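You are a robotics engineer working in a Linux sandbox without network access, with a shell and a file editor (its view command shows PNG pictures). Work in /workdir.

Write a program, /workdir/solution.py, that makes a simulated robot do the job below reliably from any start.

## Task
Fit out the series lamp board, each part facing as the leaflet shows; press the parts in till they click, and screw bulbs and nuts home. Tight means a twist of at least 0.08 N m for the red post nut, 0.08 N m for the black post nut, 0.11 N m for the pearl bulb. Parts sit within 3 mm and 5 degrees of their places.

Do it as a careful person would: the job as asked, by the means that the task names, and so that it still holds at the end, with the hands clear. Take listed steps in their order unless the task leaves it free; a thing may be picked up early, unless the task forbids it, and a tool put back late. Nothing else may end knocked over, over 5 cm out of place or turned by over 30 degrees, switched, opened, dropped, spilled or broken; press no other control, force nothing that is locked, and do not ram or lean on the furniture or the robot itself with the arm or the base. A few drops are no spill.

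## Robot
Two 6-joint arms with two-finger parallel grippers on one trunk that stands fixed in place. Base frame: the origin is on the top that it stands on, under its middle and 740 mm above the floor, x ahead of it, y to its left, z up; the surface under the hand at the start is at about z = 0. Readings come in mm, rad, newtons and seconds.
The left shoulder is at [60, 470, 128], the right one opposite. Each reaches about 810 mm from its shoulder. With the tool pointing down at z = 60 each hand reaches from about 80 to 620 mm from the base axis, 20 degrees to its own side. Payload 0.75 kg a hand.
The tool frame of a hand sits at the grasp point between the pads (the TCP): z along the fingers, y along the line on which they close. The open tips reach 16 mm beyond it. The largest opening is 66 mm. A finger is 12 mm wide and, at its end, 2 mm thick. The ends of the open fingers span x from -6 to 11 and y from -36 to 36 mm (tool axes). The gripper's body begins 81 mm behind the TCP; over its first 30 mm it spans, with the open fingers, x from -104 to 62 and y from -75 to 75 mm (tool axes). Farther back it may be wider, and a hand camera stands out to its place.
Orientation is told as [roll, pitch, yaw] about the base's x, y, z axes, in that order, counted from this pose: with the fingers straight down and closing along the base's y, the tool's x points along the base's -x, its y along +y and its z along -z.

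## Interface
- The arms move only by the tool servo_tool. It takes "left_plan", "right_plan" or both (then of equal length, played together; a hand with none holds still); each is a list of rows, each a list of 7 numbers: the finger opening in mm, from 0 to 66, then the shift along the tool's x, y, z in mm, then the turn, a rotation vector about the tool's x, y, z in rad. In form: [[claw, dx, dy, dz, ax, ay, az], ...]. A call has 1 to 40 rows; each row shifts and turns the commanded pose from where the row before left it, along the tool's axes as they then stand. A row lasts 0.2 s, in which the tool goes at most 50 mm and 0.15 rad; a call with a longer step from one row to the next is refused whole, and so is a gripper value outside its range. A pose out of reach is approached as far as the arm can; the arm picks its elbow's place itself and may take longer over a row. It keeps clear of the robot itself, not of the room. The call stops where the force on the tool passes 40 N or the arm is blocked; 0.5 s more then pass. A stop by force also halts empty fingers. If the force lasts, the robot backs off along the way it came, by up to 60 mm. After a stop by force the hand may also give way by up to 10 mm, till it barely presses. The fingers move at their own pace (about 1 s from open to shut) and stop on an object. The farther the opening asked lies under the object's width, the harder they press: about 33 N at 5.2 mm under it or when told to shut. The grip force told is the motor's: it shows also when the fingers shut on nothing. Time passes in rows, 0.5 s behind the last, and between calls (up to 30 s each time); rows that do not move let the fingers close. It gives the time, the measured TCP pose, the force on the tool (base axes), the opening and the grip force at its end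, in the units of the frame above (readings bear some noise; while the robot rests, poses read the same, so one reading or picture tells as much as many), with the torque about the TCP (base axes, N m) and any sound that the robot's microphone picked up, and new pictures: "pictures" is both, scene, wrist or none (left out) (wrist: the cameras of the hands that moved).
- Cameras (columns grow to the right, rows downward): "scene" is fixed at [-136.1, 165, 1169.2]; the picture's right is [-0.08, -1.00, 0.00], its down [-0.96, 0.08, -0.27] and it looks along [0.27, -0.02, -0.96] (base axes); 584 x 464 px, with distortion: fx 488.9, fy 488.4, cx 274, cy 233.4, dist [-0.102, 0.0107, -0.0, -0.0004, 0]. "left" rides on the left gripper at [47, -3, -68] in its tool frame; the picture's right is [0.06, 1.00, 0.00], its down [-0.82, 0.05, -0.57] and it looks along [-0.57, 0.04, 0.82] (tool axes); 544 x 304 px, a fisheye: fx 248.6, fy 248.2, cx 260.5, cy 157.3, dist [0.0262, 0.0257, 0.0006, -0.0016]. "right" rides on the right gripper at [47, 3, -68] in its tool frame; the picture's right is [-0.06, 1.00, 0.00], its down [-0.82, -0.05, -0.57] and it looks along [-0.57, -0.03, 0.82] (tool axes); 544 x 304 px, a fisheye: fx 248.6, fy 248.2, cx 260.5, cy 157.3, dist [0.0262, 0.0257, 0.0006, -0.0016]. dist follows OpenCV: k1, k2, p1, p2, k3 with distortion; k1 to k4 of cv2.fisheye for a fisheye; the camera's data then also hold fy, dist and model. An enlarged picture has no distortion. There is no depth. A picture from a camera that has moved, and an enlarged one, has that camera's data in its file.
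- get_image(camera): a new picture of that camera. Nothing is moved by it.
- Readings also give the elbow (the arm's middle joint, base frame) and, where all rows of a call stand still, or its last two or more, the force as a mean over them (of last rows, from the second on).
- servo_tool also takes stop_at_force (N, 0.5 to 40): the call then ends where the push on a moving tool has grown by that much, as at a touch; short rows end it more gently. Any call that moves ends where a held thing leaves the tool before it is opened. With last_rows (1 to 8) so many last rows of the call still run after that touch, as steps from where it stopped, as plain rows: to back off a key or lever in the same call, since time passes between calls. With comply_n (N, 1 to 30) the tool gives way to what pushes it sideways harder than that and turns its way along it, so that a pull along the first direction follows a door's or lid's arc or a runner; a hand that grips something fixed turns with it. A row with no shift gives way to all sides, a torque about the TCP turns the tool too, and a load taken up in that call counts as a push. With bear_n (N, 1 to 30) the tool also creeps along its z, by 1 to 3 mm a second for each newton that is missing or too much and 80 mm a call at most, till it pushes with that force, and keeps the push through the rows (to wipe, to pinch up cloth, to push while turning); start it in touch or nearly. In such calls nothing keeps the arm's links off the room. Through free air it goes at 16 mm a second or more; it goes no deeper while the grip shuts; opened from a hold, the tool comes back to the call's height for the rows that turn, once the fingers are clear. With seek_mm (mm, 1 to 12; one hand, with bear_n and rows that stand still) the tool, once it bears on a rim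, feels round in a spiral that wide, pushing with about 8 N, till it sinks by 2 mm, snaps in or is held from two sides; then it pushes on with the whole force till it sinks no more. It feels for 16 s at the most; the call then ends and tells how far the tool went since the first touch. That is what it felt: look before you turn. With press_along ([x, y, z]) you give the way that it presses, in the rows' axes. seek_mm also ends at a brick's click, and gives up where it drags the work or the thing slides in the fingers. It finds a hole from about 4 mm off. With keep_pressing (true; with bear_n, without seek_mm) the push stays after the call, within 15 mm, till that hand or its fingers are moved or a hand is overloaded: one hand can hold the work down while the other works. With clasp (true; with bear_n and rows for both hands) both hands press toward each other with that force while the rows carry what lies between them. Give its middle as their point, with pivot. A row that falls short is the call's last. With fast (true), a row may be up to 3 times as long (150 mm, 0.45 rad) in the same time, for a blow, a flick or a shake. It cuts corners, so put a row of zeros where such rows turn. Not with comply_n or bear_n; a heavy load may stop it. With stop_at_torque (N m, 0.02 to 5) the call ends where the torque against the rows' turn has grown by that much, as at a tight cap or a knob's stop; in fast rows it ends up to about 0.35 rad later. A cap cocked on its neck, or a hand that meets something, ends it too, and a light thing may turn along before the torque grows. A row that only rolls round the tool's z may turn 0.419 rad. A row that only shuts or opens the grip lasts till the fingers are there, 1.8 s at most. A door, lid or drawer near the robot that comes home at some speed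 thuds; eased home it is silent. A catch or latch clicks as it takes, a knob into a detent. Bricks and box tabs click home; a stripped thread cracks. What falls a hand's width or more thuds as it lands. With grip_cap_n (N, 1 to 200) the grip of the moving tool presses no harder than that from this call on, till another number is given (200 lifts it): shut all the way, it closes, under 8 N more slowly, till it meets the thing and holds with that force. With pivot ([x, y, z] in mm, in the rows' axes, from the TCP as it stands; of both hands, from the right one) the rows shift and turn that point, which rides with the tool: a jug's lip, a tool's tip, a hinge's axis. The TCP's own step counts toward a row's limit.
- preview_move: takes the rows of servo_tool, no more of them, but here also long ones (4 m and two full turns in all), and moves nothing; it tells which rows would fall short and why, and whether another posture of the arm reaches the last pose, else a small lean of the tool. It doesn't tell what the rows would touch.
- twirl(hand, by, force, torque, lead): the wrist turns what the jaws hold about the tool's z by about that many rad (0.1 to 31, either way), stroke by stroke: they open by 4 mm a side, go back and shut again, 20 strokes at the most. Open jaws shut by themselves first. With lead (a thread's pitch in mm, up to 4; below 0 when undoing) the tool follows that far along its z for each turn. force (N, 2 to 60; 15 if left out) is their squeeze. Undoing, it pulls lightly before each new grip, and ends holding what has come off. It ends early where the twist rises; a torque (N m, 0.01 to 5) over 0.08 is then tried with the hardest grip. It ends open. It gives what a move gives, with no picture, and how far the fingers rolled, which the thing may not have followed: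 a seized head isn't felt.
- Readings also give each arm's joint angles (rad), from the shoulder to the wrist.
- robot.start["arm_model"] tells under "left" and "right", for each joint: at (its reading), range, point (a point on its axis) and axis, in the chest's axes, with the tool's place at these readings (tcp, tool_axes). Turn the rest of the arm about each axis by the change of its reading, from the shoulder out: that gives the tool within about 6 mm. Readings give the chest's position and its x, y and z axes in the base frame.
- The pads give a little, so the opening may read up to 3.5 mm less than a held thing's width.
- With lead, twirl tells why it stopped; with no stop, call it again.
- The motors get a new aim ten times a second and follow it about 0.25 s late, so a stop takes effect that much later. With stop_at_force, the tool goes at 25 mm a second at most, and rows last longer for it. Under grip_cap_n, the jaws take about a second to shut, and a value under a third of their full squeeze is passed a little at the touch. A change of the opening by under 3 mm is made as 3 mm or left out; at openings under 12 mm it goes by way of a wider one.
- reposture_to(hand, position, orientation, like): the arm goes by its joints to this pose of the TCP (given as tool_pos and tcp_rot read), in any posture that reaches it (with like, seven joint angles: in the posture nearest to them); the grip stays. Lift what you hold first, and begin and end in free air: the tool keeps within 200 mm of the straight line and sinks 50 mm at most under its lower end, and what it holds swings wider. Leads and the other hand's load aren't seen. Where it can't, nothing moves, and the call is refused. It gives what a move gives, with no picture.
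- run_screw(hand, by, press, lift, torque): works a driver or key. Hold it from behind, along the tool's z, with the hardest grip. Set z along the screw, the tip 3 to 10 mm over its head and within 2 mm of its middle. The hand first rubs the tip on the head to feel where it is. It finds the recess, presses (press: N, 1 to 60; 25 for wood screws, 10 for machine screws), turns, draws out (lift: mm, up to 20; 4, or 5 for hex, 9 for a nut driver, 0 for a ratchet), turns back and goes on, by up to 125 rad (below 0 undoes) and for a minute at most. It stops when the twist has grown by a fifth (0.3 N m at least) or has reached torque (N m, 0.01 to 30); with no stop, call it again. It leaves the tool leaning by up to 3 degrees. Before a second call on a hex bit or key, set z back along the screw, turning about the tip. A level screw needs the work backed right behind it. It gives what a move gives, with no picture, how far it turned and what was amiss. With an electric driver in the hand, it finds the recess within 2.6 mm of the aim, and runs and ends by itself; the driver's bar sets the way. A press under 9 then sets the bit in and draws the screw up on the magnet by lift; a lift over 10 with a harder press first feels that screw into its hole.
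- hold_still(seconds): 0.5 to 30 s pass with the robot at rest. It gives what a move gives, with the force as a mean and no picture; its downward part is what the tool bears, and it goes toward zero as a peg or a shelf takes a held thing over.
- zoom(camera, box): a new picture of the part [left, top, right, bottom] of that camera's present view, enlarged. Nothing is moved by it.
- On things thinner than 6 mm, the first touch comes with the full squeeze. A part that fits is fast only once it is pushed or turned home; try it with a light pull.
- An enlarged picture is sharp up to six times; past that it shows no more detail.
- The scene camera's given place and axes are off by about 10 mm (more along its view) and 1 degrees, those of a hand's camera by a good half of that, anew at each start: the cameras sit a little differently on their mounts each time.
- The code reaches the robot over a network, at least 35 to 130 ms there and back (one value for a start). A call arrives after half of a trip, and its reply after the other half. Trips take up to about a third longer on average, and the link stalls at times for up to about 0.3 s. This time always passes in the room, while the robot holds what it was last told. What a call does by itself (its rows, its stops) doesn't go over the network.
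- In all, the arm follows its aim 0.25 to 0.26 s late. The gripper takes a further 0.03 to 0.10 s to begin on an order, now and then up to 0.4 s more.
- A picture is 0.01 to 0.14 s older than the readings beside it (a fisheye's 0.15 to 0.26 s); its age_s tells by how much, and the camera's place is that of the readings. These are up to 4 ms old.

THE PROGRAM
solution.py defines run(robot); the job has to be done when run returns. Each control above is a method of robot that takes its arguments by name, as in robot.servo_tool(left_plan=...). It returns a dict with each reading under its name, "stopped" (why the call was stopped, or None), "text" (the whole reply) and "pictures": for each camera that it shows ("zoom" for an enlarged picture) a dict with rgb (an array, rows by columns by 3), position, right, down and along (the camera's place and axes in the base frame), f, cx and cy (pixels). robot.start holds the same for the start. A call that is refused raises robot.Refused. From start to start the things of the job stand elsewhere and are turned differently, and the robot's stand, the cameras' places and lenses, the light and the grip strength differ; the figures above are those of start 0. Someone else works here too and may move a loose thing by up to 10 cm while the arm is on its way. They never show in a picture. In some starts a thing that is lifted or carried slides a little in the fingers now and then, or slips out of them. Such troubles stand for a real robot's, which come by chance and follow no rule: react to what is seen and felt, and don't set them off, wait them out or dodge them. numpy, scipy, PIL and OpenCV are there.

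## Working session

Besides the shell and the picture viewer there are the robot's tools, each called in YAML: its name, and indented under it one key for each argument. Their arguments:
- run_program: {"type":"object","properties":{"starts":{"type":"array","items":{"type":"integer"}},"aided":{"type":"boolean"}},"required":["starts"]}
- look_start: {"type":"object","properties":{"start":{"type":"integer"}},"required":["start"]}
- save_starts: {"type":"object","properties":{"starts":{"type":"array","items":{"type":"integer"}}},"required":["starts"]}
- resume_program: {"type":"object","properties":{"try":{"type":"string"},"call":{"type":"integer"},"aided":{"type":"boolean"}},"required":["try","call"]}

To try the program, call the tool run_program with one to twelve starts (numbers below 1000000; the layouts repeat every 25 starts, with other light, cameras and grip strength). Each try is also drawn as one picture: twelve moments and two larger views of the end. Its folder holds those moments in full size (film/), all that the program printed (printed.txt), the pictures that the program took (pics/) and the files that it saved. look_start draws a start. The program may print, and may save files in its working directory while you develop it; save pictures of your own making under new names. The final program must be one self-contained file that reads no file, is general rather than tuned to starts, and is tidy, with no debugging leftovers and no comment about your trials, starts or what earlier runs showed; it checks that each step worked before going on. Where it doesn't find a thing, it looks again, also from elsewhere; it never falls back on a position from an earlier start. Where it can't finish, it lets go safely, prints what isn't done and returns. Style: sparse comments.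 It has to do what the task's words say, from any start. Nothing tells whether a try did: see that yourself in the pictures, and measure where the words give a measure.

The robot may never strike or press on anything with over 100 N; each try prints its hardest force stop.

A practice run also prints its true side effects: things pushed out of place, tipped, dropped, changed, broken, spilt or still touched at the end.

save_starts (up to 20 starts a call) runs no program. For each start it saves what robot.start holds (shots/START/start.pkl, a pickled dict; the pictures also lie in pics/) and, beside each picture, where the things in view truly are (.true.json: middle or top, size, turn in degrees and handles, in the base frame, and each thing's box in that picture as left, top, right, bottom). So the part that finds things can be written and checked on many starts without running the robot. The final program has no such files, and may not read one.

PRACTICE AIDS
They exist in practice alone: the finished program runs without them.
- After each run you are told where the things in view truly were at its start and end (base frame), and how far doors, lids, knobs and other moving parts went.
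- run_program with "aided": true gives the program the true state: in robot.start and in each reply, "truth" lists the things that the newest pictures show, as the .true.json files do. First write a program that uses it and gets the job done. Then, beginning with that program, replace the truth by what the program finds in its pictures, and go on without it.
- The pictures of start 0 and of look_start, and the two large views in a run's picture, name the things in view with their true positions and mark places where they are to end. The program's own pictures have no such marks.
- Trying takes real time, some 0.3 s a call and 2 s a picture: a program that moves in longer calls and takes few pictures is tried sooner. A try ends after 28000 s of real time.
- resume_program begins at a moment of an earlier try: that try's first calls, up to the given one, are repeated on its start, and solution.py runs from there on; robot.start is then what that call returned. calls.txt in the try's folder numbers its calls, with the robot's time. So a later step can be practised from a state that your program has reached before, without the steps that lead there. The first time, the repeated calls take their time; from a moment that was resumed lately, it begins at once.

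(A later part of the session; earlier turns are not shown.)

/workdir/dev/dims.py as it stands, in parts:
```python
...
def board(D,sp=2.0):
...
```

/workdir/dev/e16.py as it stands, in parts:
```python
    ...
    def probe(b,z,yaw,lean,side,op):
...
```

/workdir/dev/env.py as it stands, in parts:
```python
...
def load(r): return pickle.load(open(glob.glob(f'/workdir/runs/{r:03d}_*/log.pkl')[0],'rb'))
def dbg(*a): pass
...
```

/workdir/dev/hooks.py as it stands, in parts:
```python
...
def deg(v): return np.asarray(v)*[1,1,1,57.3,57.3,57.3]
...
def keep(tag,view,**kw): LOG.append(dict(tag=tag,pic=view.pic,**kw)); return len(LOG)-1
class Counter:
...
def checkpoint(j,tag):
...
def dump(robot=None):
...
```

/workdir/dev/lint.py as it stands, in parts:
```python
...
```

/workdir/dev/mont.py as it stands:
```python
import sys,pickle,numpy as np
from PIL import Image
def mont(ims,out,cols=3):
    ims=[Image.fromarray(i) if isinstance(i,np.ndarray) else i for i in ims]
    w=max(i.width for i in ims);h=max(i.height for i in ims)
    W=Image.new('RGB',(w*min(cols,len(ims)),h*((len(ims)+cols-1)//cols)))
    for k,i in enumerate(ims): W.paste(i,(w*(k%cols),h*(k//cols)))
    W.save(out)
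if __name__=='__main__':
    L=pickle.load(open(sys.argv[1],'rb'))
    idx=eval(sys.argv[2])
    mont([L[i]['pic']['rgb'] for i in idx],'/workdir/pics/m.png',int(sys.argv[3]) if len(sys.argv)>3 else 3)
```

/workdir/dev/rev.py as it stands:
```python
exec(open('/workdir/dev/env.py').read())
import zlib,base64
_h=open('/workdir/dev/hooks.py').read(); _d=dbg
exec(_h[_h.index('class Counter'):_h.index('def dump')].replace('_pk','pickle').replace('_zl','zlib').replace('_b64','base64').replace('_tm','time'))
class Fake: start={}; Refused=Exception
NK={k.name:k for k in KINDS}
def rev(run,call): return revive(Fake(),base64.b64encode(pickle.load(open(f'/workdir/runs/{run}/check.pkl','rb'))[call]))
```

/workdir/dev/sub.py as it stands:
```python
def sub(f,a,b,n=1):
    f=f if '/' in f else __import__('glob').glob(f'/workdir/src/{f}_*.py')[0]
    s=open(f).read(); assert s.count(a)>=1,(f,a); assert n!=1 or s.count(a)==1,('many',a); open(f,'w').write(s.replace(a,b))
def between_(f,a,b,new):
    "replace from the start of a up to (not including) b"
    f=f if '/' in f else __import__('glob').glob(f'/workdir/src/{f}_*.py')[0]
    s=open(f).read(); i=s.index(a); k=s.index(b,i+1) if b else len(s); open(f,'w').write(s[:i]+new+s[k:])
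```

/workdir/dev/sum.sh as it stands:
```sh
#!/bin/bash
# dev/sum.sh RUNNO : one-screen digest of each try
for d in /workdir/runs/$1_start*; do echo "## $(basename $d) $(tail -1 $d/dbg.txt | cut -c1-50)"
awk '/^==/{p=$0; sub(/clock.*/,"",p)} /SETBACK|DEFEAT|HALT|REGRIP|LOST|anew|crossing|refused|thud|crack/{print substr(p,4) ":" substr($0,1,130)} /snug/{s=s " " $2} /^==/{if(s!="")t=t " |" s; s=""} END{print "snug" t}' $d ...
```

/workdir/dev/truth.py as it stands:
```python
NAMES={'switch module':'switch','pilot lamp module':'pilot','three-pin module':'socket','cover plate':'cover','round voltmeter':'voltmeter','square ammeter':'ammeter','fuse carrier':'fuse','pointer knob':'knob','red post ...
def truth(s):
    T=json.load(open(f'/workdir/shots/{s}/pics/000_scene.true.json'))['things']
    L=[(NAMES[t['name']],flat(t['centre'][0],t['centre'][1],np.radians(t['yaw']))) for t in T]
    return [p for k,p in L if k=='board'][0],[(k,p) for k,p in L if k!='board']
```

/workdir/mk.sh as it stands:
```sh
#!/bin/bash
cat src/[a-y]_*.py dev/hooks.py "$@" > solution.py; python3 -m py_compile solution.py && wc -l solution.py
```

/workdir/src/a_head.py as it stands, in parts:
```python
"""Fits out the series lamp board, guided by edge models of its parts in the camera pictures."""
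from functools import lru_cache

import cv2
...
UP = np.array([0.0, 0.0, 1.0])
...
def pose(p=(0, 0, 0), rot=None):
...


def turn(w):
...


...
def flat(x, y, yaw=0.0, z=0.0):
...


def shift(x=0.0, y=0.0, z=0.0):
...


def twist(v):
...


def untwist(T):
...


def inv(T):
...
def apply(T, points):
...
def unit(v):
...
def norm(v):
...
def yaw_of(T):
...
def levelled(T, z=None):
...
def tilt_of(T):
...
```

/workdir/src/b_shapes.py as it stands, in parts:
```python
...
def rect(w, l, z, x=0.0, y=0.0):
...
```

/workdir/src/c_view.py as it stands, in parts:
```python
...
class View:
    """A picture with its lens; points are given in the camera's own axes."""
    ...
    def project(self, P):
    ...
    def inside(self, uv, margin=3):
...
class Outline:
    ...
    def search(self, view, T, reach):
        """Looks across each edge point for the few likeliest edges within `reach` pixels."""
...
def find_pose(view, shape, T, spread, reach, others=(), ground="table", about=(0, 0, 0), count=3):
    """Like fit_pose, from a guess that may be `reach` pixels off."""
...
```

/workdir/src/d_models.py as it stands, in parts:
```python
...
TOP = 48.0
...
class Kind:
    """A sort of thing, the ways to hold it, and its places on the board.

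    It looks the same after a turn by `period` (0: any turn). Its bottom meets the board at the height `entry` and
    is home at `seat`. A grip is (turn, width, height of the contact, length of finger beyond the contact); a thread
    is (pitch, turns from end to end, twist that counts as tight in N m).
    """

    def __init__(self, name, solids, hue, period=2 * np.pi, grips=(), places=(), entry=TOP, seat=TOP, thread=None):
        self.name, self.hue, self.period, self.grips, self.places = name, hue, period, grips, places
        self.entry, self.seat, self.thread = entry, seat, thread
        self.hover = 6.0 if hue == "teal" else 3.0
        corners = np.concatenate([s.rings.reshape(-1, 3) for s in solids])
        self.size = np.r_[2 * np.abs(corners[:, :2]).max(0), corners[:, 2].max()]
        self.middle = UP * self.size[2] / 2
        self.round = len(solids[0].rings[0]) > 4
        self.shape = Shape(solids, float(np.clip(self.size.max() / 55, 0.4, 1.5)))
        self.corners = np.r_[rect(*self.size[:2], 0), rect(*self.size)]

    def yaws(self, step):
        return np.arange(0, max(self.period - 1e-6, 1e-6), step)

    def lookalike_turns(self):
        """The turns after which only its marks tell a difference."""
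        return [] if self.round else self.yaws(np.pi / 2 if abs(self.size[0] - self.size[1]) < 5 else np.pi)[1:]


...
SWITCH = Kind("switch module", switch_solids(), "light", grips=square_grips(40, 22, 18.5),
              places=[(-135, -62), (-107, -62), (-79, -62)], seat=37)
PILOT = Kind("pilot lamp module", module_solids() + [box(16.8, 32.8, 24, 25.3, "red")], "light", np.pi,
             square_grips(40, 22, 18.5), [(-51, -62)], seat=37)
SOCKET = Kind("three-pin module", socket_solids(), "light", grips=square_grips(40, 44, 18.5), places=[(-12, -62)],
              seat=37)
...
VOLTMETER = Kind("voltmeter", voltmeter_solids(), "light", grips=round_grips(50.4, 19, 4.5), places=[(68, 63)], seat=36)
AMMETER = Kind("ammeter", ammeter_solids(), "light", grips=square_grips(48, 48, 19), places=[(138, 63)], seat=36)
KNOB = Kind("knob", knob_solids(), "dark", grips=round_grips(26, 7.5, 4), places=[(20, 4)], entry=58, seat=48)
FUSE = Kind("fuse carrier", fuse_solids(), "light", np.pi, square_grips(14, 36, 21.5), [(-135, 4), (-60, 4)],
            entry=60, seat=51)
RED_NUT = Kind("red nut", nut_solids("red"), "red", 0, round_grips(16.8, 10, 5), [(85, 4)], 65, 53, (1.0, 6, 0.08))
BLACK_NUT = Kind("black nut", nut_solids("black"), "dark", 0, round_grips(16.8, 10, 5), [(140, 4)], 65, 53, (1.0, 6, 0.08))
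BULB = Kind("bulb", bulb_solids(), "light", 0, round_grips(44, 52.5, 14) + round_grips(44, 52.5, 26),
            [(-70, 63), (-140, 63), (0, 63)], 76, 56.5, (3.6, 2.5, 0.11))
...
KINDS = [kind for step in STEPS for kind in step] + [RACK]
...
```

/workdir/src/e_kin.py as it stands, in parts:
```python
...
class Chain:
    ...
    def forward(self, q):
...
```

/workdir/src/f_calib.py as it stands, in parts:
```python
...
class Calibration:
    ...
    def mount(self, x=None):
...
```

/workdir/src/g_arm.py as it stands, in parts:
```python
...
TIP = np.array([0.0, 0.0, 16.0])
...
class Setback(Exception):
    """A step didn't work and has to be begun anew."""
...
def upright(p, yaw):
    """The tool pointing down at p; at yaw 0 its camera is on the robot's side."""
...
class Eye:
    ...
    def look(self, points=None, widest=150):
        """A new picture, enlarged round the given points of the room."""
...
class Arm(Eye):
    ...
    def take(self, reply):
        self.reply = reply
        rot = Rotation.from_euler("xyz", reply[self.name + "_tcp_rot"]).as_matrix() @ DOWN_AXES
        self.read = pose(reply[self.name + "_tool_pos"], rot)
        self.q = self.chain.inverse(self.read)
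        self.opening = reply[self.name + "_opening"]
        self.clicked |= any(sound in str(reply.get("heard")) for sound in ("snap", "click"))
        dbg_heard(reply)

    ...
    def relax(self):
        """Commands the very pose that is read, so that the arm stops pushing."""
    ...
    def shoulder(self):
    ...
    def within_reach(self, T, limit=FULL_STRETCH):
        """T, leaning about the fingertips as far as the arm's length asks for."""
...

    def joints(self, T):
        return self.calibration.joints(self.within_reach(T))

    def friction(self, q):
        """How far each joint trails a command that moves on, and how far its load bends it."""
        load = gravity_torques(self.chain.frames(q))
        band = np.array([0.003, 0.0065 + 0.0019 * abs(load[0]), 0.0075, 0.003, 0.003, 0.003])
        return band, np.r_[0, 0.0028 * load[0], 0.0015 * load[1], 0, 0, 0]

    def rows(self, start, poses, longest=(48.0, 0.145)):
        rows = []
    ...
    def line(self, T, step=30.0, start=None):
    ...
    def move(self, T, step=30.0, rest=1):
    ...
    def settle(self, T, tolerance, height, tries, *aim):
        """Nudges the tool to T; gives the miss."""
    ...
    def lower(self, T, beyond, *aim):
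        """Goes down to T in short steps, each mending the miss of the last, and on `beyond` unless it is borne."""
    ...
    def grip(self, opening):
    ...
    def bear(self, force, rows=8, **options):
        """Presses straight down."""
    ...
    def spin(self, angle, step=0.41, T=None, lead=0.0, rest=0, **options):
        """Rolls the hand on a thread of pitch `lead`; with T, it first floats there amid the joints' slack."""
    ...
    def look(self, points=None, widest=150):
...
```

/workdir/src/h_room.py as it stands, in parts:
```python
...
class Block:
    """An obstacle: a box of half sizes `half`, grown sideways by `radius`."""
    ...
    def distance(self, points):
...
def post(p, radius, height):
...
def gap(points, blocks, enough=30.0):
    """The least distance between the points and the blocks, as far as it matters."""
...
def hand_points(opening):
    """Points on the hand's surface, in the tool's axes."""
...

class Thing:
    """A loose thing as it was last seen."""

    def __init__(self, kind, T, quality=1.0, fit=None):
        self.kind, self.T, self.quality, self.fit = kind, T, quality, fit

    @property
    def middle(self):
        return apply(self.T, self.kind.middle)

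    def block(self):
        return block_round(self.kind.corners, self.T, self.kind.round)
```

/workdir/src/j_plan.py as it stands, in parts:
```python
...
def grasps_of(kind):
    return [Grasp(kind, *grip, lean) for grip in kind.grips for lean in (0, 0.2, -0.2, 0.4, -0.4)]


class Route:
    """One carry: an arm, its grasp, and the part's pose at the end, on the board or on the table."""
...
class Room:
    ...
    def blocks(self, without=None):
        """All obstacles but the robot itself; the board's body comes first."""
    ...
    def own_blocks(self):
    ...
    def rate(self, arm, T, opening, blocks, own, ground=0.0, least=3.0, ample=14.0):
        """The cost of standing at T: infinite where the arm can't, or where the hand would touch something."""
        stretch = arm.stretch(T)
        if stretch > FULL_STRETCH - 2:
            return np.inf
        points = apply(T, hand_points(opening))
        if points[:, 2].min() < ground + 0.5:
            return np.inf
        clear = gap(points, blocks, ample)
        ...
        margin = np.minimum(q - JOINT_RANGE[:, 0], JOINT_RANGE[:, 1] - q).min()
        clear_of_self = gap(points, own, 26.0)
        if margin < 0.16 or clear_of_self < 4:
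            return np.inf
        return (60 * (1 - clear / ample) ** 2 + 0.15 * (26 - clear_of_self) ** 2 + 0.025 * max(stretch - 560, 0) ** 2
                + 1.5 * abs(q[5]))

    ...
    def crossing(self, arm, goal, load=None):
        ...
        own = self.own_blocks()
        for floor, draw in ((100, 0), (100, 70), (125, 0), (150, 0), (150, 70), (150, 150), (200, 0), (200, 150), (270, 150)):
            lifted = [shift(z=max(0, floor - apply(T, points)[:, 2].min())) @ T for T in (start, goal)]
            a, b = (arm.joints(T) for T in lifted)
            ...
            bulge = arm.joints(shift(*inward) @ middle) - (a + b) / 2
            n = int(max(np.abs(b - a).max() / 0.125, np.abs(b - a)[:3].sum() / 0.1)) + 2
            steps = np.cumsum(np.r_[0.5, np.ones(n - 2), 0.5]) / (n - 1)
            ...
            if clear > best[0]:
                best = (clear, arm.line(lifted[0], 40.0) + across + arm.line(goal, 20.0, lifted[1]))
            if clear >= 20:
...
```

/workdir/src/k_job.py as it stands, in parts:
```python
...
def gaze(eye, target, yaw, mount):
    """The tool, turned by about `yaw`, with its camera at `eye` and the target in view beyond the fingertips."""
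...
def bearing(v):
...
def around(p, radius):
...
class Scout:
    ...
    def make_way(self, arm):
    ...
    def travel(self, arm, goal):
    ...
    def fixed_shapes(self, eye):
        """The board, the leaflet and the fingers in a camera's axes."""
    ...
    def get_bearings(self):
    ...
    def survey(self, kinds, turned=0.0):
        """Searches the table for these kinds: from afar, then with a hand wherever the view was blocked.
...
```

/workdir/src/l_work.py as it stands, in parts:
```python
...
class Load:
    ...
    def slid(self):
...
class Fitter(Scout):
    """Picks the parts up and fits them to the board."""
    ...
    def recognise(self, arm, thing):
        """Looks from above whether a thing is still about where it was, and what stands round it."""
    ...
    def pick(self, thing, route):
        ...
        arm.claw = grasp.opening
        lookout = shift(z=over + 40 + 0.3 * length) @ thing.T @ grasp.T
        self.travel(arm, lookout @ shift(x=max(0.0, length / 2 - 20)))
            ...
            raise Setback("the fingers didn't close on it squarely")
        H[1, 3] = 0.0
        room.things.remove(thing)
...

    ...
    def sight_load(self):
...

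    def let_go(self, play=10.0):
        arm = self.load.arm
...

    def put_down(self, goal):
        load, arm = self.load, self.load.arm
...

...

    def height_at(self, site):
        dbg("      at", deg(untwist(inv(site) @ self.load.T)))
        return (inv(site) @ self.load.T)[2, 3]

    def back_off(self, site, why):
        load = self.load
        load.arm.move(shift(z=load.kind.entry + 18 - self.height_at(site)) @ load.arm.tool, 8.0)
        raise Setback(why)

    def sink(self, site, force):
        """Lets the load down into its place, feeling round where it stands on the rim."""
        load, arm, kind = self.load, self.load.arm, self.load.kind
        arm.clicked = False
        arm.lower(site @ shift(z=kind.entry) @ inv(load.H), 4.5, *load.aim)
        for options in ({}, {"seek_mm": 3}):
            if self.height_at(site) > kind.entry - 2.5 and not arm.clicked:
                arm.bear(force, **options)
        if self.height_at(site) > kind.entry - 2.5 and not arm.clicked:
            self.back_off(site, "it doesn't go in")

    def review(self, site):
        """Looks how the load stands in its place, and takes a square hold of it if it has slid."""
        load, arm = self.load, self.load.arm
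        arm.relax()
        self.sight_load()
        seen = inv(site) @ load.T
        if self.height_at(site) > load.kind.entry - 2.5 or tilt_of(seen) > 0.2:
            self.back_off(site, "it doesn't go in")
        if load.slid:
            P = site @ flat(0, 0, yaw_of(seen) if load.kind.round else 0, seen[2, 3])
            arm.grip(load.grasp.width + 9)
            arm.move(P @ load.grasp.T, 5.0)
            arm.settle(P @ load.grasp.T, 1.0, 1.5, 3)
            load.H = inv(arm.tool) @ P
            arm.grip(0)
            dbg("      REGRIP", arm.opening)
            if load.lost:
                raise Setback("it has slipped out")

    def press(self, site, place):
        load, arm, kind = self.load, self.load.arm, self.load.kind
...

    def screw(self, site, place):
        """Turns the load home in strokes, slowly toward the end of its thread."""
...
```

```bash
cd /workdir && cat > dev/t31.py <<'EOF'
exec(open('/workdir/dev/rev.py').read())
import re
o=pickle.load(open(glob.glob('runs/026_*/probe.pkl')[0],'rb'))
D=[(e[1],e[2],e[3],40+float(re.search(r'short by ([\d.]+)',e[-1])[1])) for e in o[:160]]
D=np.array(D)
def Ts():
    for z,yaw,lean,_ in D:
        R=turn(np.array([0,1.,0])*lean)@upright((0,0,0),yaw)[:3,:3]
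        yield pose(UP*z,R)@shift(z=-16)
TS=list(Ts())
rs=np.arange(30,230,1.0)
def limit(pts,blocks,m):
    out=[]
    for T in TS:
        P=apply(T,pts); Q=(P[None]+rs[:,None,None]*[1,0,0]).reshape(-1,3)
        d=np.min([b.distance(Q) for b in blocks],0).reshape(len(rs),-1).min(1)-m
        k=np.flatnonzero(d<0)
        k=k[-1] if len(k) else 0
        out.append(rs[k]+(-d[k]/(d[k+1]-d[k]+1e-9) if d[k]<0 else 0))
    return np.array(out)
def model(x):
    r1,z0,z1,r2,m,tx,ty,bx,by,bz=x
    pts=[(a*(tx+t*(bx-tx)),b*(ty+t*(by-ty)),16-t*bz) for t in np.linspace(0,1,9) for a in (-1,0,1) for b in (-1,0,1)]
    return np.array(pts),[Block(shift(z=(z0+z1)/2),UP*(z1-z0)/2,r1),post((0,0),r2,170)],m
def res(x): return limit(*model(x))-D[:,3]
x=least_squares(res,[100,20,70,30,15,4,33,25,65,75],diff_step=0.02,loss='soft_l1',max_nfev=25).x
print(x); r=res(x); print(np.round(r).astype(int).reshape(20,8)[:, :8].T)
r=limit(hand_points(66),[post((0,0),100,70),post((0,0),60,170)],4)-D[:,3]; print(np.round(r).astype(int).reshape(20,8).T)
for run,call,kind,ai in (('025_start6',546,BLACK_NUT,1),('025_start8',144,PILOT,0)):
    j=rev(run,call); r=j.room; arm=j.arms[ai]; th=[t for t in r.things if t.kind is kind][0]
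    T=upright(th.T[:3,3]+UP*20,bearing(th.T[:3,3]-arm.shoulder)); N=arm.chain.forward(arm.calibration.joints(T))
    print(norm((T[:3,3]-arm.shoulder)[:2]),norm((apply(N,TIP)-arm.chain.shoulder)[:2]),apply(N,TIP)[2],deg(untwist(inv(T)@N)))
EOF
python3 dev/t31.py
```

```text
[102.98  21.88  76.19  26.73  12.9    3.8   38.88  27.59  61.71  75.42]
[[ 10   8   8  10  13   7   3   0   1   1   0   0   0   1   0   3  -6 -11  -9  -9]
 [  1  -1  -2   1   3   0   0  -5  -5  -5  -5  -6  -6  -4  -2 -18 -10  -9  -6  -2]
 [ -1  -7  -5  -1   0  -6  -5  -4  -4  -1  -6  -6  -1  23  20  10  16  10  12   6]
 [  0  -2   2   1   0  -3  -2   2   0   0   1   1  16  21  19  15  15  13  15  12]
 [ -2  -6  -6   2   4  -5  -4  -2  -1   1  -2  -2   6  23  20  18  14   8   9  12]
 [  4  -1  -1   4   6   0   1  -1   0  -1   1   2  -3  -2  -1  -6 -15 -14 -12  -8]
 [-17  -3   1   5   8  -5  -1   0   1   0   1   1   0   1   1   4  -6 -13 -11  -9]
 [  1  -2   3   3  -1  -3  -1   3   1  -1   2   2  14  19  21  11  15  13  17  12]]
[[ -4  -7  -4   1   5   5  -8 -13 -12 -13   9  -8 -26 -24 -23  18   9   9  10  10]
 [-12 -12 -10  -7  -7 -12 -10 -14 -13 -15 -10 -42 -45 -35 -27  25  31  29  30  31]
 [-13 -16 -14 -13 -12 -18 -16 -15 -16 -13  -9 -32 -38  -4 -10  38  45  38  39  33]
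 [-10 -12 -13 -14 -15 -16 -16 -14 -15 -15 -13 -34  -3  -2  -9  42  42  35  36  33]
 [-16 -19 -18 -13 -10 -21 -19 -16 -16 -13  -8 -31 -33  -5 -12  43  39  33  33  36]
 [ -8 -16 -15  -9  -7   2  -8 -15 -14 -14  16 -45 -46 -37 -29  28  18  17  20  22]
 [ 11  20   7  -4   0  34  25   4 -11 -12  49 -31 -27 -24 -22  24  14   9  10  11]
 [ -9 -12 -12 -12 -16 -16 -15 -13 -14 -16 -12 -33  -5  -4  -7  38  42  35  38  33]]
131.19656153543778 134.92617061342096 3.7713076958989618 [-4.16  0.25  0.26  3.35 -0.45 -5.64]
152.5604560707568 154.8971419302033 7.10072784003423 [  1.1  -27.03  -3.04   4.93  -0.4   -7.92]
```

```bash
cd /workdir
python3 - <<'EOF'
exec(open('dev/sub.py').read())
# sounds
sub('g','''        self.clicked |= any(sound in str(reply.get("heard")) for sound in ("snap", "click"))
''','''        for sound in re.findall("snap|click|pop", str(reply.get("heard"))):
            self.clicked = sound != "pop"
''')
sub('a','from functools import lru_cache\n','import re\nfrom functools import lru_cache\n')
# near the foot
sub('g','''    def joints(self, T):
        return self.calibration.joints(self.within_reach(T))
''','''    def joints(self, T):
        return self.calibration.joints(self.within_reach(T))

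    def near_foot(self, T):
        return norm((T[:3, 3] - self.shoulder)[:2]) < 175

    def raised(self, T, height):
        """T, higher by so much: straight up, but along the fingers near the arm's own foot."""
        return shift(*height * (T[:3, 2] / T[2, 2] if self.near_foot(T) else UP)) @ T
''')
sub('j','''        clear_of_self = gap(points, own, 26.0)
        if margin < 0.16 or clear_of_self < 4:
''','''        clear_of_self = gap(points, own, 26.0)
        if clear_of_self < 26 or arm.near_foot(T):
            clear_of_self = min([clear_of_self] + [foot_gap(arm, arm.raised(T, h)) - 10 for h in (0, 35)])
        if margin < 0.16 or q[4] < 0.25 or clear_of_self < 4:
''')
sub('h','''class Thing:''','''def foot_gap(arm, T):
    """How far the robot reckons the hand to be from the arm's foot: by its readings, and with the fingers wide open."""
    points = apply(arm.chain.forward(arm.joints(T)), hand_points(66.0))
    return gap(points, [Block(shift(*arm.chain.shoulder[:2], 49), UP * 27, 103)], 40.0)


class Thing:''')
sub('j','for lean in (0, 0.2, -0.2, 0.4, -0.4)]','for lean in (0, 0.2, -0.2, 0.4, -0.4)]')
sub('j','''        for floor, draw in ((100, 0), (100, 70), (125, 0),''','''        pace = 1.0 if load is None else 0.55
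        for floor, draw in ((100, 0), (100, 70), (125, 0),''')
sub('j','lifted = [shift(z=max(0, floor - apply(T, points)[:, 2].min())) @ T for T in (start, goal)]','lifted = [arm.raised(T, max(0, floor - apply(T, points)[:, 2].min())) for T in (start, goal)]')
sub('j','np.abs(b - a)[:3].sum() / 0.1)) + 2','np.abs(b - a)[:3].sum() / (0.1 * pace))) + 2')
sub('j','arm.line(lifted[0], 40.0) + across','arm.line(lifted[0], 40 * pace) + across')
sub('d','''        self.hover = 6.0 if hue == "teal" else 3.0
''','''        self.rest = seat + (thread[0] * thread[1] if thread else 2.0)
''')
sub('d','''        self.corners = np.r_[rect(*self.size[:2], 0), rect(*self.size)]
''','''        self.corners = np.r_[rect(*self.size[:2], 0), rect(*self.size)]
        self.hover = 6.0 if self.size[0] > 100 else 3.0
''')
sub('d','''Its bottom meets the board at the height `entry` and
    is home at `seat`.''','''Its bottom meets the board at the height `entry`,
    sinks freely to `rest` and is home at `seat`.''')
between_('l','    def height_at(','    def screw(','''    def height_at(self, site):
        dbg("      at", deg(untwist(inv(site) @ self.load.T)))
        return (inv(site) @ self.load.T)[2, 3]

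    def has_entered(self, site):
        return self.load.arm.clicked or self.height_at(site) < (self.load.kind.entry + self.load.kind.rest) / 2

    def back_off(self, site, why):
        load = self.load
        load.arm.move(shift(z=load.kind.entry + 18 - self.height_at(site)) @ load.arm.tool, 8.0)
        raise Setback(why)

    def sink(self, site, force):
        """Lets the load down into its place, feeling round where it stands on the rim."""
        load, arm, kind = self.load, self.load.arm, self.load.kind
        arm.clicked = False
        arm.lower(site @ shift(z=kind.entry) @ inv(load.H), kind.entry - kind.rest, *load.aim)
        for options in ({}, {"seek_mm": 3}):
            if not self.has_entered(site):
                arm.bear(force, **options)
        if not self.has_entered(site):
            self.back_off(site, "it doesn't go in")

    def review(self, site, anew=False):
        """Looks how the load stands in its place, and takes a square hold of it if it has slid."""
        load, arm = self.load, self.load.arm
        arm.relax()
        self.sight_load()
        seen = inv(site) @ load.T
        if arm.clicked:
            return
        if not self.has_entered(site) or tilt_of(seen) > 0.2:
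            self.back_off(site, "it doesn't go in")
        if load.slid or anew:
            P = site @ flat(0, 0, yaw_of(seen) if load.kind.round else 0, seen[2, 3])
            arm.grip(load.grasp.width + 9)
            arm.move(P @ load.grasp.T, 5.0)
            arm.settle(P @ load.grasp.T, 1.0, 1.5, 3)
            load.H = inv(arm.tool) @ P
            arm.grip(0)
            dbg("      REGRIP", arm.opening)
            if load.lost:
                raise Setback("it has slipped out")

    def press(self, site, place):
        """Presses the load in till it has clicked, and stays in when the fingers open."""
        load, arm, kind = self.load, self.load.arm, self.load.kind
        self.sink(site, 8)
        for attempt, force in enumerate((24, 30, 30)):
            if not arm.clicked and (attempt or load.slid or kind.round):
                self.review(site, attempt > 1)
                askew = yaw_of(inv(site) @ load.T)
                if kind.round and abs(askew) > 0.02 and not arm.clicked:
                    arm.spin(askew, rest=1)
            if not arm.clicked:
                arm.bear(force)
                self.height_at(site)
            if arm.clicked:
                self.release()
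                if arm.clicked:
                    return
                dbg("      POPPED")
                arm.grip(0)
        arm.relax()
        if not arm.clicked:
            self.back_off(site, "it doesn't click")

''')
between_('l','    def let_go(','    def put_down','''    def release(self, play=10.0):
        load, arm = self.load, self.load.arm
        if arm.claw < load.width:
            arm.relax()
            arm.grip(load.width + play)

    def let_go(self, play=10.0):
        arm = self.load.arm
        self.release(play)
        self.load = None
        arm.move(arm.raised(arm.tool, 40), 15.0)

''')
sub('dev/sum.sh','/SETBACK|','/SETBACK|POPPED|')
EOF
cat > /tmp/t.py <<'EOF'
exec(open('/workdir/dev/t31.py').read().split('def model')[0])
r=limit(hand_points(66.0),[Block(shift(z=49),UP*27,103)],14)-D[:,3]; print(np.round(r).astype(int).reshape(20,8).T)
EOF
python3 /tmp/t.py; python3 - <<'EOF'
exec(open('/workdir/dev/env.py').read())
L=pickle.load(open('runs/025_start7/log.pkl','rb'))
ims=[]
for i,e in enumerate(L):
    if e['tag'] in('scan',) and i>35 and i<100 and e['eye']!='scene':
        v=View(e['pic']); uv=v.project(apply(inv(e['cam']),np.array([474.,146,13])))
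        if v.inside(uv,35): 
            u,w=uv.astype(int); ims.append(cv2.resize(v.rgb[w-35:w+35,u-35:u+35],(280,280),interpolation=cv2.INTER_CUBIC))
mont(ims[:8],'pics/m.png',4)
EOF
```

```text
[[ 47  27  15  10  14   6   2   1   1   0   1   1   1   1  -1 -26 -25 -24 -22 -21]
 [  8   3   3   6   7   5   5  -1   0  -1   1  -1  -2  -1  -1 -43 -25 -22 -18 -14]
 [  7   0   0   1   1  -1  -1  -1  -2   0  -3  -4   2  31   1 -55 -34 -29 -22 -24]
 [  8   4   0  -1  -2   0  -1   0  -2  -2   0  -1  41  -5  -3 -49 -36 -32 -27 -25]
 [  3  -2  -4   0   3  -3  -3  -2  -3   0  -3  -4   9  32   0 -48 -37 -32 -26 -19]
 [  3  -1  -1   4   6   0   1  -1   0  -1   1   2  -2   1   1 -36 -35 -30 -25 -20]
 [-17  -2   3   6  10  -3   1   2   3   1   3   2   1   2   1 -25 -24 -26 -24 -21]
 [  9   4   1   1  -3   0   0   1  -1  -3   1   0  39  -7  -1 -53 -36 -32 -25 -25]]
```

View /workdir/pics/m.png

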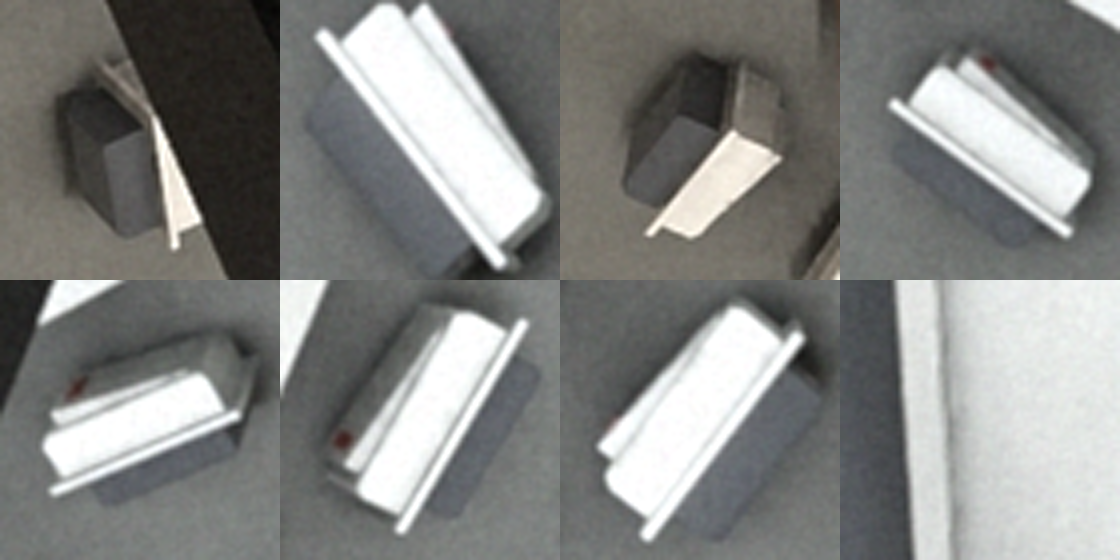

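```bash
cd /workdir && python3 - <<'EOF'
exec(open('dev/sub.py').read())
sub('j','foot_gap(arm, arm.raised(T, h)) - 10','foot_gap(arm, arm.raised(T, h)) - 13')
between_('l','        lookout = shift(z=over','        H[1, 3] = 0.0','''        self.travel(arm, arm.raised(thing.T @ grasp.T, over + 40 + 0.3 * length) @ shift(x=max(0.0, length / 2 - 20)))
        P = self.recognise(arm, thing)
        if room.rate(arm, thing.T @ grasp.T, grasp.opening, room.blocks(thing), room.own_blocks(), least=1.0) == np.inf:
            raise Setback("it needs another grasp")
        arm.move(arm.raised(P @ grasp.T, over + 10), rest=2)
        view = arm.look(apply(P, kind.corners * 1.15))
        spread = np.array([2, 2, 3, 0.005, 0.005, 0.04 if kind.period else 0.001])
        fit = find_pose(view, kind.shape, inv(arm.camera) @ P, spread, 0.04 * view.f[0], self.fixed_shapes(arm),
                        None if kind is BULB else "table", kind.middle)
        n = keep("near", view, kind=kind.name, cam=arm.camera, P=P, T=fit.T, op=arm.opening, mount=arm.calibration.mount())
        dbg("    near", n, fit.score, deg(untwist(inv(P) @ arm.camera @ fit.T)))
        if fit.score < 0.3:
            grasp.cost += 10
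            raise Setback("it has been moved")
        P = levelled(arm.camera @ fit.T)
        for rise in (0.0, 2.5):
            T = shift(z=rise) @ P @ grasp.T
            arm.move(T, 12.0)
            if norm(arm.settle(T, 0.9, 1.2, 3)) > 6:
                grasp.cost += 25
                raise Setback("the hand doesn't get down to it")
            H = inv(arm.tool) @ P
            arm.grip(0)
            dbg("    grip", arm.opening, grasp.width, arm.reply[arm.name + "_grasp_force"])
            excess = arm.opening - grasp.width
            if -6 < excess < 1.2:
                break
            arm.grip(max(grasp.opening, arm.opening + 8))
            if rise or not 0 < excess < 12:
                grasp.cost += 25
                raise Setback("the fingers didn't close on it squarely")
''')
EOF
cat > dev/e17.py <<'EOF'
def tr_of(r):
    t=r.get('truth'); return t['things'] if isinstance(t,dict) else t
def run(robot):
    j=Fitter(Counter(robot)); room=j.room
    try:
        j.get_bearings(); j.survey(KINDS); done=[]
        for n,(kind,onboard) in enumerate([(SWITCH,0),(PILOT,0),(FUSE,0),(SOCKET,0),(KNOB,0),(RED_NUT,0),(BLACK_NUT,0),(BULB,0),(VOLTMETER,0),(AMMETER,0),(SWITCH,(-100,-20)),(FUSE,(40,-50)),(BULB,(100,-40))]):
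            try:
                offers=[]
                for th in room.things:
                    if th.kind is kind and th not in done:
                        for arm in j.arms:
                            for g in grasps_of(kind):
                                if g.lean==-0.4 and (g.width==max(x[1] for x in kind.grips)) and g.depth<20:
                                    Q=th.T if not onboard else room.board@flat(*onboard,0,TOP+10)
                                    c=room.rate(arm,th.T@g.T,g.opening,room.blocks(th),room.own_blocks())
                                    if c==np.inf: continue
                                    for yaw in np.arange(12)*np.pi/6:
                                        T=shift(z=35)@Q@flat(0,0,yaw)@g.T; tip=pose(apply(T,TIP),T[:3,:3]); T=tip@twist([0,0,0,0,1.2,0])@inv(tip)@T
                                        offers.append((c+room.rate(arm,T,g.opening,room.blocks(th),room.own_blocks()),th,arm,g,T))
                c,th,arm,g,T=min(offers,key=lambda o:o[0])
                dbg('==',kind.name,c)
                if c==np.inf: continue
                j.pick(th,Route(0,arm,g,None,False))
                j.travel(arm,T); P=j.load.T; arm.grip(66); j.load=None
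                spot=apply(P,kind.middle)*(1,1,0)+UP*(TOP if onboard else 0)
                t=Thing(kind,flat(*spot[:2])); room.things.append(t); done.append(t)
                out=unit((spot-arm.shoulder)*(1,1,0))
                for turned,h,rad in ((0,230,110),(1.3,200,60)):
                    j.travel(arm,gaze(spot-out*70+UP*h,spot,bearing(out)+turned,arm.calibration.mount()))
                    view=arm.look(around(spot,rad))
                    r=j.robot.get_image(camera=arm.name)
                    keep('tip',view,kind=kind.name,cam=arm.camera,op=arm.opening,mount=arm.calibration.mount(),board=room.board,leaflet=room.leaflet,spot=spot,truth=tr_of(r),things=[(x.kind.name,x.T) for x in room.things if x not in done],fitted=[])
                checkpoint(j,'dropped '+kind.name)
            except Setback as e: dbg('  SETBACK',e); j.load=None
        j.make_way(None)
        for x in (120,460):
            for y in (-470,-160,160,470): keep('tipscene',j.scene.look(around((x,y,0),200)),cam=j.scene.camera,board=room.board,leaflet=room.leaflet)
        checkpoint(j,'end')
    finally: dump(j.robot)
EOF
./mk.sh dev/e17.py; python3 dev/lint.py
```

```text
2115 solution.py
undefined set()
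unknown attrs {'self.PRIOR'}
unused {'revive', 'wrap', 'run', 'fit_part'}
```

run_program:
  starts: [7]
  aided: true

```text
start 7: the program ran to its end; ended at 554 s after 263 calls; force stops 0; side effects: none; picture: runs/027_start7/film.png
truly, at the start (base frame, mm): series lamp board middle [322.0, -70.0, 38.0], turned -88.0 degrees; switch module middle [159.0, 18.0, 14.0], turned -52.0 degrees; switch module middle [82.0, 311.0, 14.0], turned -108.0 degrees; switch module middle [530.0, 218.0, 14.0], turned 168.0 degrees; pilot lamp module middle [48.0, 115.0, 13.0], turned -77.0 degrees; three-pin module middle [407.0, 179.0, 12.0], turned 67.0 degrees; cover plate middle [251.0, 295.0, 5.0], turned -177.0 degrees; round voltmeter middle [310.0, -341.0, 13.0], turned -99.0 degrees; square ammeter middle [499.0, -454.0, 13.0], turned 76.0 degrees; fuse carrier middle [472.0, 54.0, 15.0], turned 96.0 degrees; fuse carrier middle [152.0, -85.0, 15.0], turned 75.0 degrees; pointer knob middle [335.0, -481.0, 9.0], turned 159.0 degrees; red post nut middle [259.0, -507.0, 9.0], turned -138.0 degrees; black post nut middle [166.0, -261.0, 9.0], turned 117.0 degrees; pearl bulb middle [484.0, -251.0, 38.0], turned 176.0 degrees; pearl bulb middle [188.0, -549.0, 38.0], turned -162.0 degrees
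truly, at the end (base frame, mm): series lamp board middle [322.0, -70.0, 38.0], turned -88.0 degrees; switch module middle [283.0, 29.0, 61.0], turned 33.0 degrees; switch module middle [82.0, 311.0, 14.0], turned -108.0 degrees; switch module middle [527.0, 228.0, 13.0], turned 84.0 degrees; pilot lamp module middle [56.0, 114.0, 13.0], turned 157.0 degrees; three-pin module middle [369.0, 220.0, 12.0], turned 169.0 degrees; cover plate middle [251.0, 295.0, 5.0], turned -177.0 degrees; round voltmeter middle [276.0, -362.0, 13.0], turned -104.0 degrees; square ammeter middle [448.0, -476.0, 22.0], turned 178.0 degrees; fuse carrier middle [276.0, -96.0, 57.0], turned 156.0 degrees; fuse carrier middle [136.0, -99.0, 9.0], turned 134.0 degrees; pointer knob middle [349.0, -445.0, 9.0], turned 106.0 degrees; red post nut middle [277.0, -502.0, 9.0], turned -99.0 degrees; black post nut middle [163.0, -194.0, 9.0], turned -160.0 degrees; pearl bulb middle [445.0, -167.0, 19.0], turned 177.0 degrees; pearl bulb middle [188.0, -549.0, 38.0], turned -162.0 degrees
real 619 in calls 586
```

```bash
cd /workdir; grep -e "==" -e SETB -e HALT -e grip runs/027_start7/dbg.txt | cut -c1-120 | paste -sd' ' | tr -s ' '; python3 - <<'EOF'
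exec(open('/workdir/dev/env.py').read())
L=load(27); k=[i for i,e in enumerate(L) if e['tag']=='tip']; print(k)
mont([cv2.resize(L[i]['pic']['rgb'],(320,320),interpolation=cv2.INTER_AREA) for i in k[1::2]],'pics/m.png',5)
print(L[k[0]]['truth'][1])
EOF
```

```text
== switch module 2.63 grip 38.80 40 32.90 == dropped switch module call 59 clock 143.40 == pilot lamp module 2.07 grip 38.80 40 33.40 == dropped pilot lamp module call 73 clock 175.70 == fuse carrier 4.58 grip 34.70 36 33.00 == dropped fuse carrier call 90 clock 217.50 == three-pin module 2.27 grip 44.90 44 32.70 == dropped three-pin module call 106 clock 253.90 == knob 0.79 grip 24.10 26 33.70 == dropped knob call 125 clock 289.10 == red nut 3.29 grip 15.60 16.80 33.90 == dropped red nut call 139 clock 316.90 == black nut 0.53 grip 15.30 16.80 33.40 == dropped black nut call 157 clock 348.80 == bulb 1.82 grip 40.10 44 33.70 == dropped bulb call 171 clock 381.20 == voltmeter 0.90 grip 49.60 50.40 32.90 == dropped voltmeter call 189 clock 414.20 == ammeter 2.13 grip 46.90 48 32.80 == dropped ammeter call 204 clock 443.50 == switch module 2.97 grip 38.80 40 32.60 == dropped switch module call 222 clock 479.60 == fuse carrier 10.88 grip 34.70 36 32.70 == dropped fuse carrier call 239 clock 510.70 == bulb 2.79 grip 39.80 44 33.40 == dropped bulb call 254 clock 548.50 == end call 263 clock 553.50
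[24, 25, 29, 30, 34, 35, 39, 40, 44, 45, 49, 50, 54, 55, 59, 60, 64, 65, 69, 70, 74, 75, 79, 80, 84, 85]
{'name': 'switch module', 'centre': [159.0, 18.0, 14.0], 'size': [26.0, 46.0, 28.0], 'yaw': -52.0, 'tilt': 0, 'foot_top_z': [0.0, 28.0]}
```

View /workdir/pics/m.png

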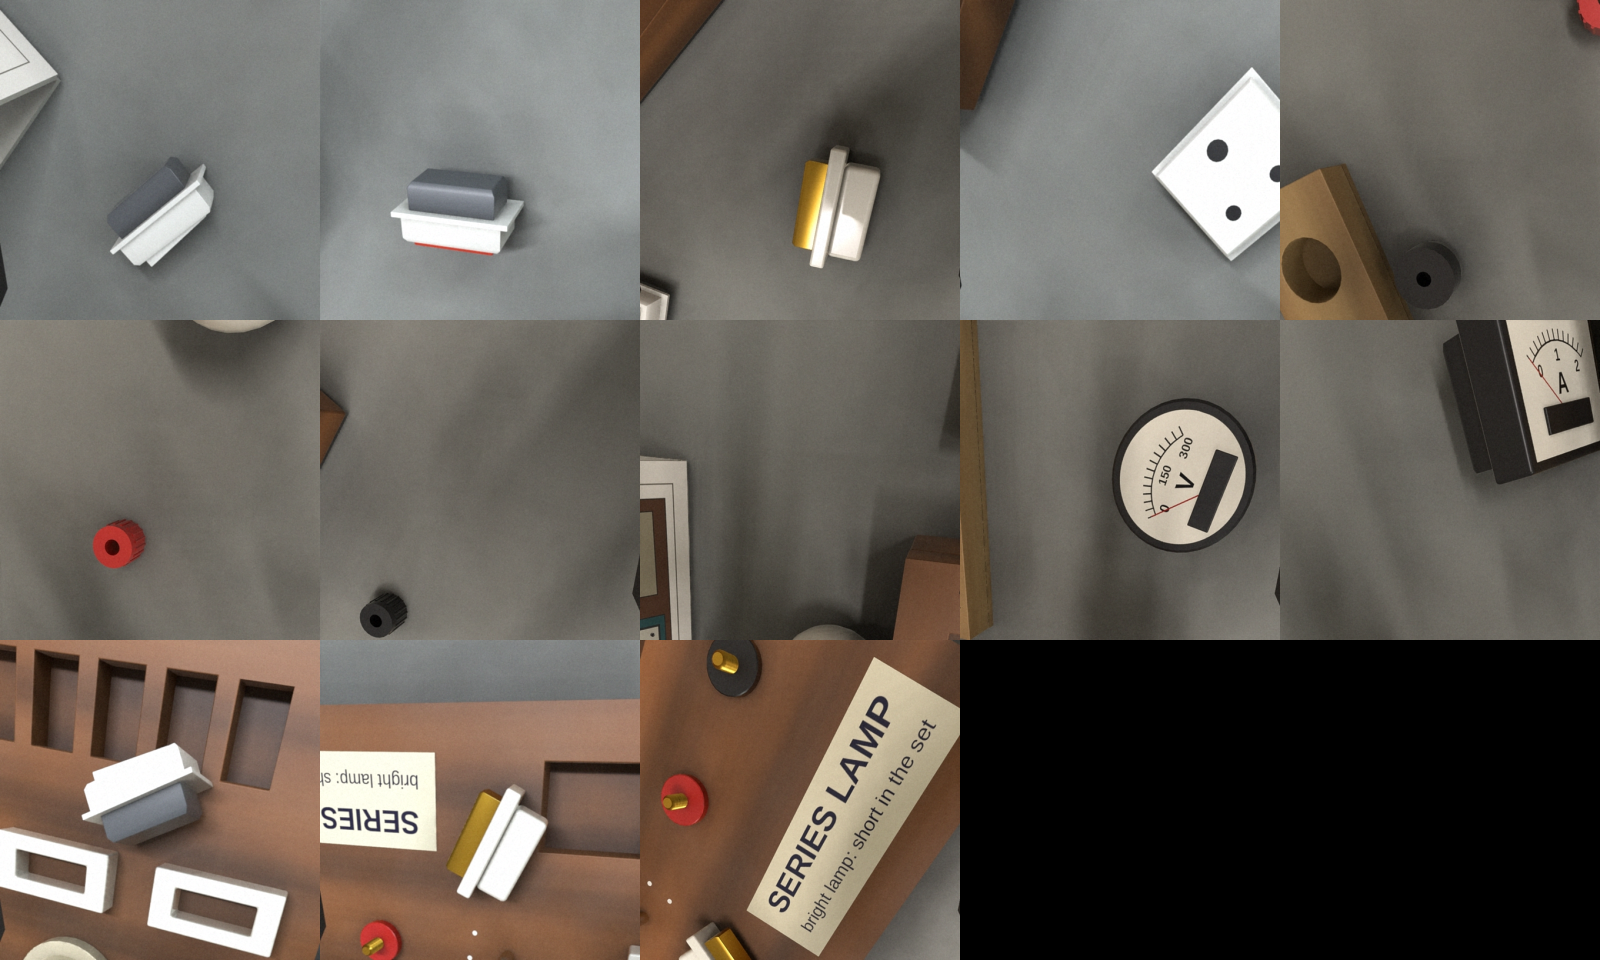

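```bash
cd /workdir && python3 - <<'EOF'
exec(open('/workdir/dev/env.py').read())
L=load(27); k=[i for i,e in enumerate(L) if e['tag']=='tip']
seen={}
for i in k:
    for t in L[i]['truth']:
        if t.get('tilt'): seen[(t['name'],tuple(t['centre']))]=(t['tilt'],t['yaw'],t['size'],t.get('foot_top_z'),i)
for a,b in seen.items(): print(a,b)
print([(L[i]['kind'],L[i]['spot'][:2].round()) for i in k[::2]])
s=[e for e in L if e['tag']=='tipscene']
mont([cv2.resize(s[i]['pic']['rgb'],(500,500),interpolation=cv2.INTER_AREA) for i in (1,2,4,5,6)]+[cv2.resize(L[84]['pic']['rgb'],(500,500))],'pics/m.png',3)
EOF
```

```text
('switch module', (527.0, 228.0, 13.0)) (103, 84.0, [26.0, 46.0, 28.0], [-3.0, 28.0], 85)
('pilot lamp module', (56.0, 114.0, 13.0)) (103, 157.0, [26.0, 46.0, 26.0], [-3.0, 28.0], 85)
('fuse carrier', (136.0, -99.0, 9.0)) (98, 134.0, [46.0, 18.0, 29.0], [-2.0, 20.0], 85)
('pointer knob', (349.0, -445.0, 9.0)) (180, 106.0, [26.0, 26.0, 18.0], [0.0, 18.0], 85)
('red post nut', (277.0, -502.0, 9.0)) (180, -99.0, [17.0, 17.0, 17.0], [0.0, 17.0], 85)
('black post nut', (163.0, -194.0, 9.0)) (180, -160.0, [17.0, 17.0, 17.0], [0.0, 17.0], 85)
('pearl bulb', (448.0, -173.0, 32.0)) (129, -106.0, [45.0, 43.0, 75.0], [-15.0, 79.0], 80)
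('square ammeter', (448.0, -476.0, 22.0)) (63, 178.0, [48.0, 48.0, 26.0], [-5.0, 49.0], 85)
('switch module', (283.0, 29.0, 61.0)) (103, 33.0, [26.0, 46.0, 28.0], [45.0, 76.0], 85)
('fuse carrier', (276.0, -97.0, 57.0)) (98, 156.0, [46.0, 18.0, 29.0], [46.0, 68.0], 80)
('fuse carrier', (276.0, -96.0, 57.0)) (98, 156.0, [46.0, 18.0, 29.0], [46.0, 68.0], 85)
('pearl bulb', (445.0, -167.0, 19.0)) (79, 177.0, [45.0, 43.0, 75.0], [-18.0, 56.0], 85)
[('switch module', array([543., 216.])), ('pilot lamp module', array([ 61., 121.])), ('fuse carrier', array([167., -79.])), ('three-pin module', array([420., 181.])), ('knob', array([ 348., -475.])), ('red nut', array([ 271., -504.])), ('black nut', array([ 178., -254.])), ('bulb', array([ 496., -246.])), ('voltmeter', array([ 321., -342.])), ('ammeter', array([ 508., -453.])), ('switch module', array([311.,  33.])), ('fuse carrier', array([ 284., -108.])), ('bulb', array([ 298., -167.]))]
```

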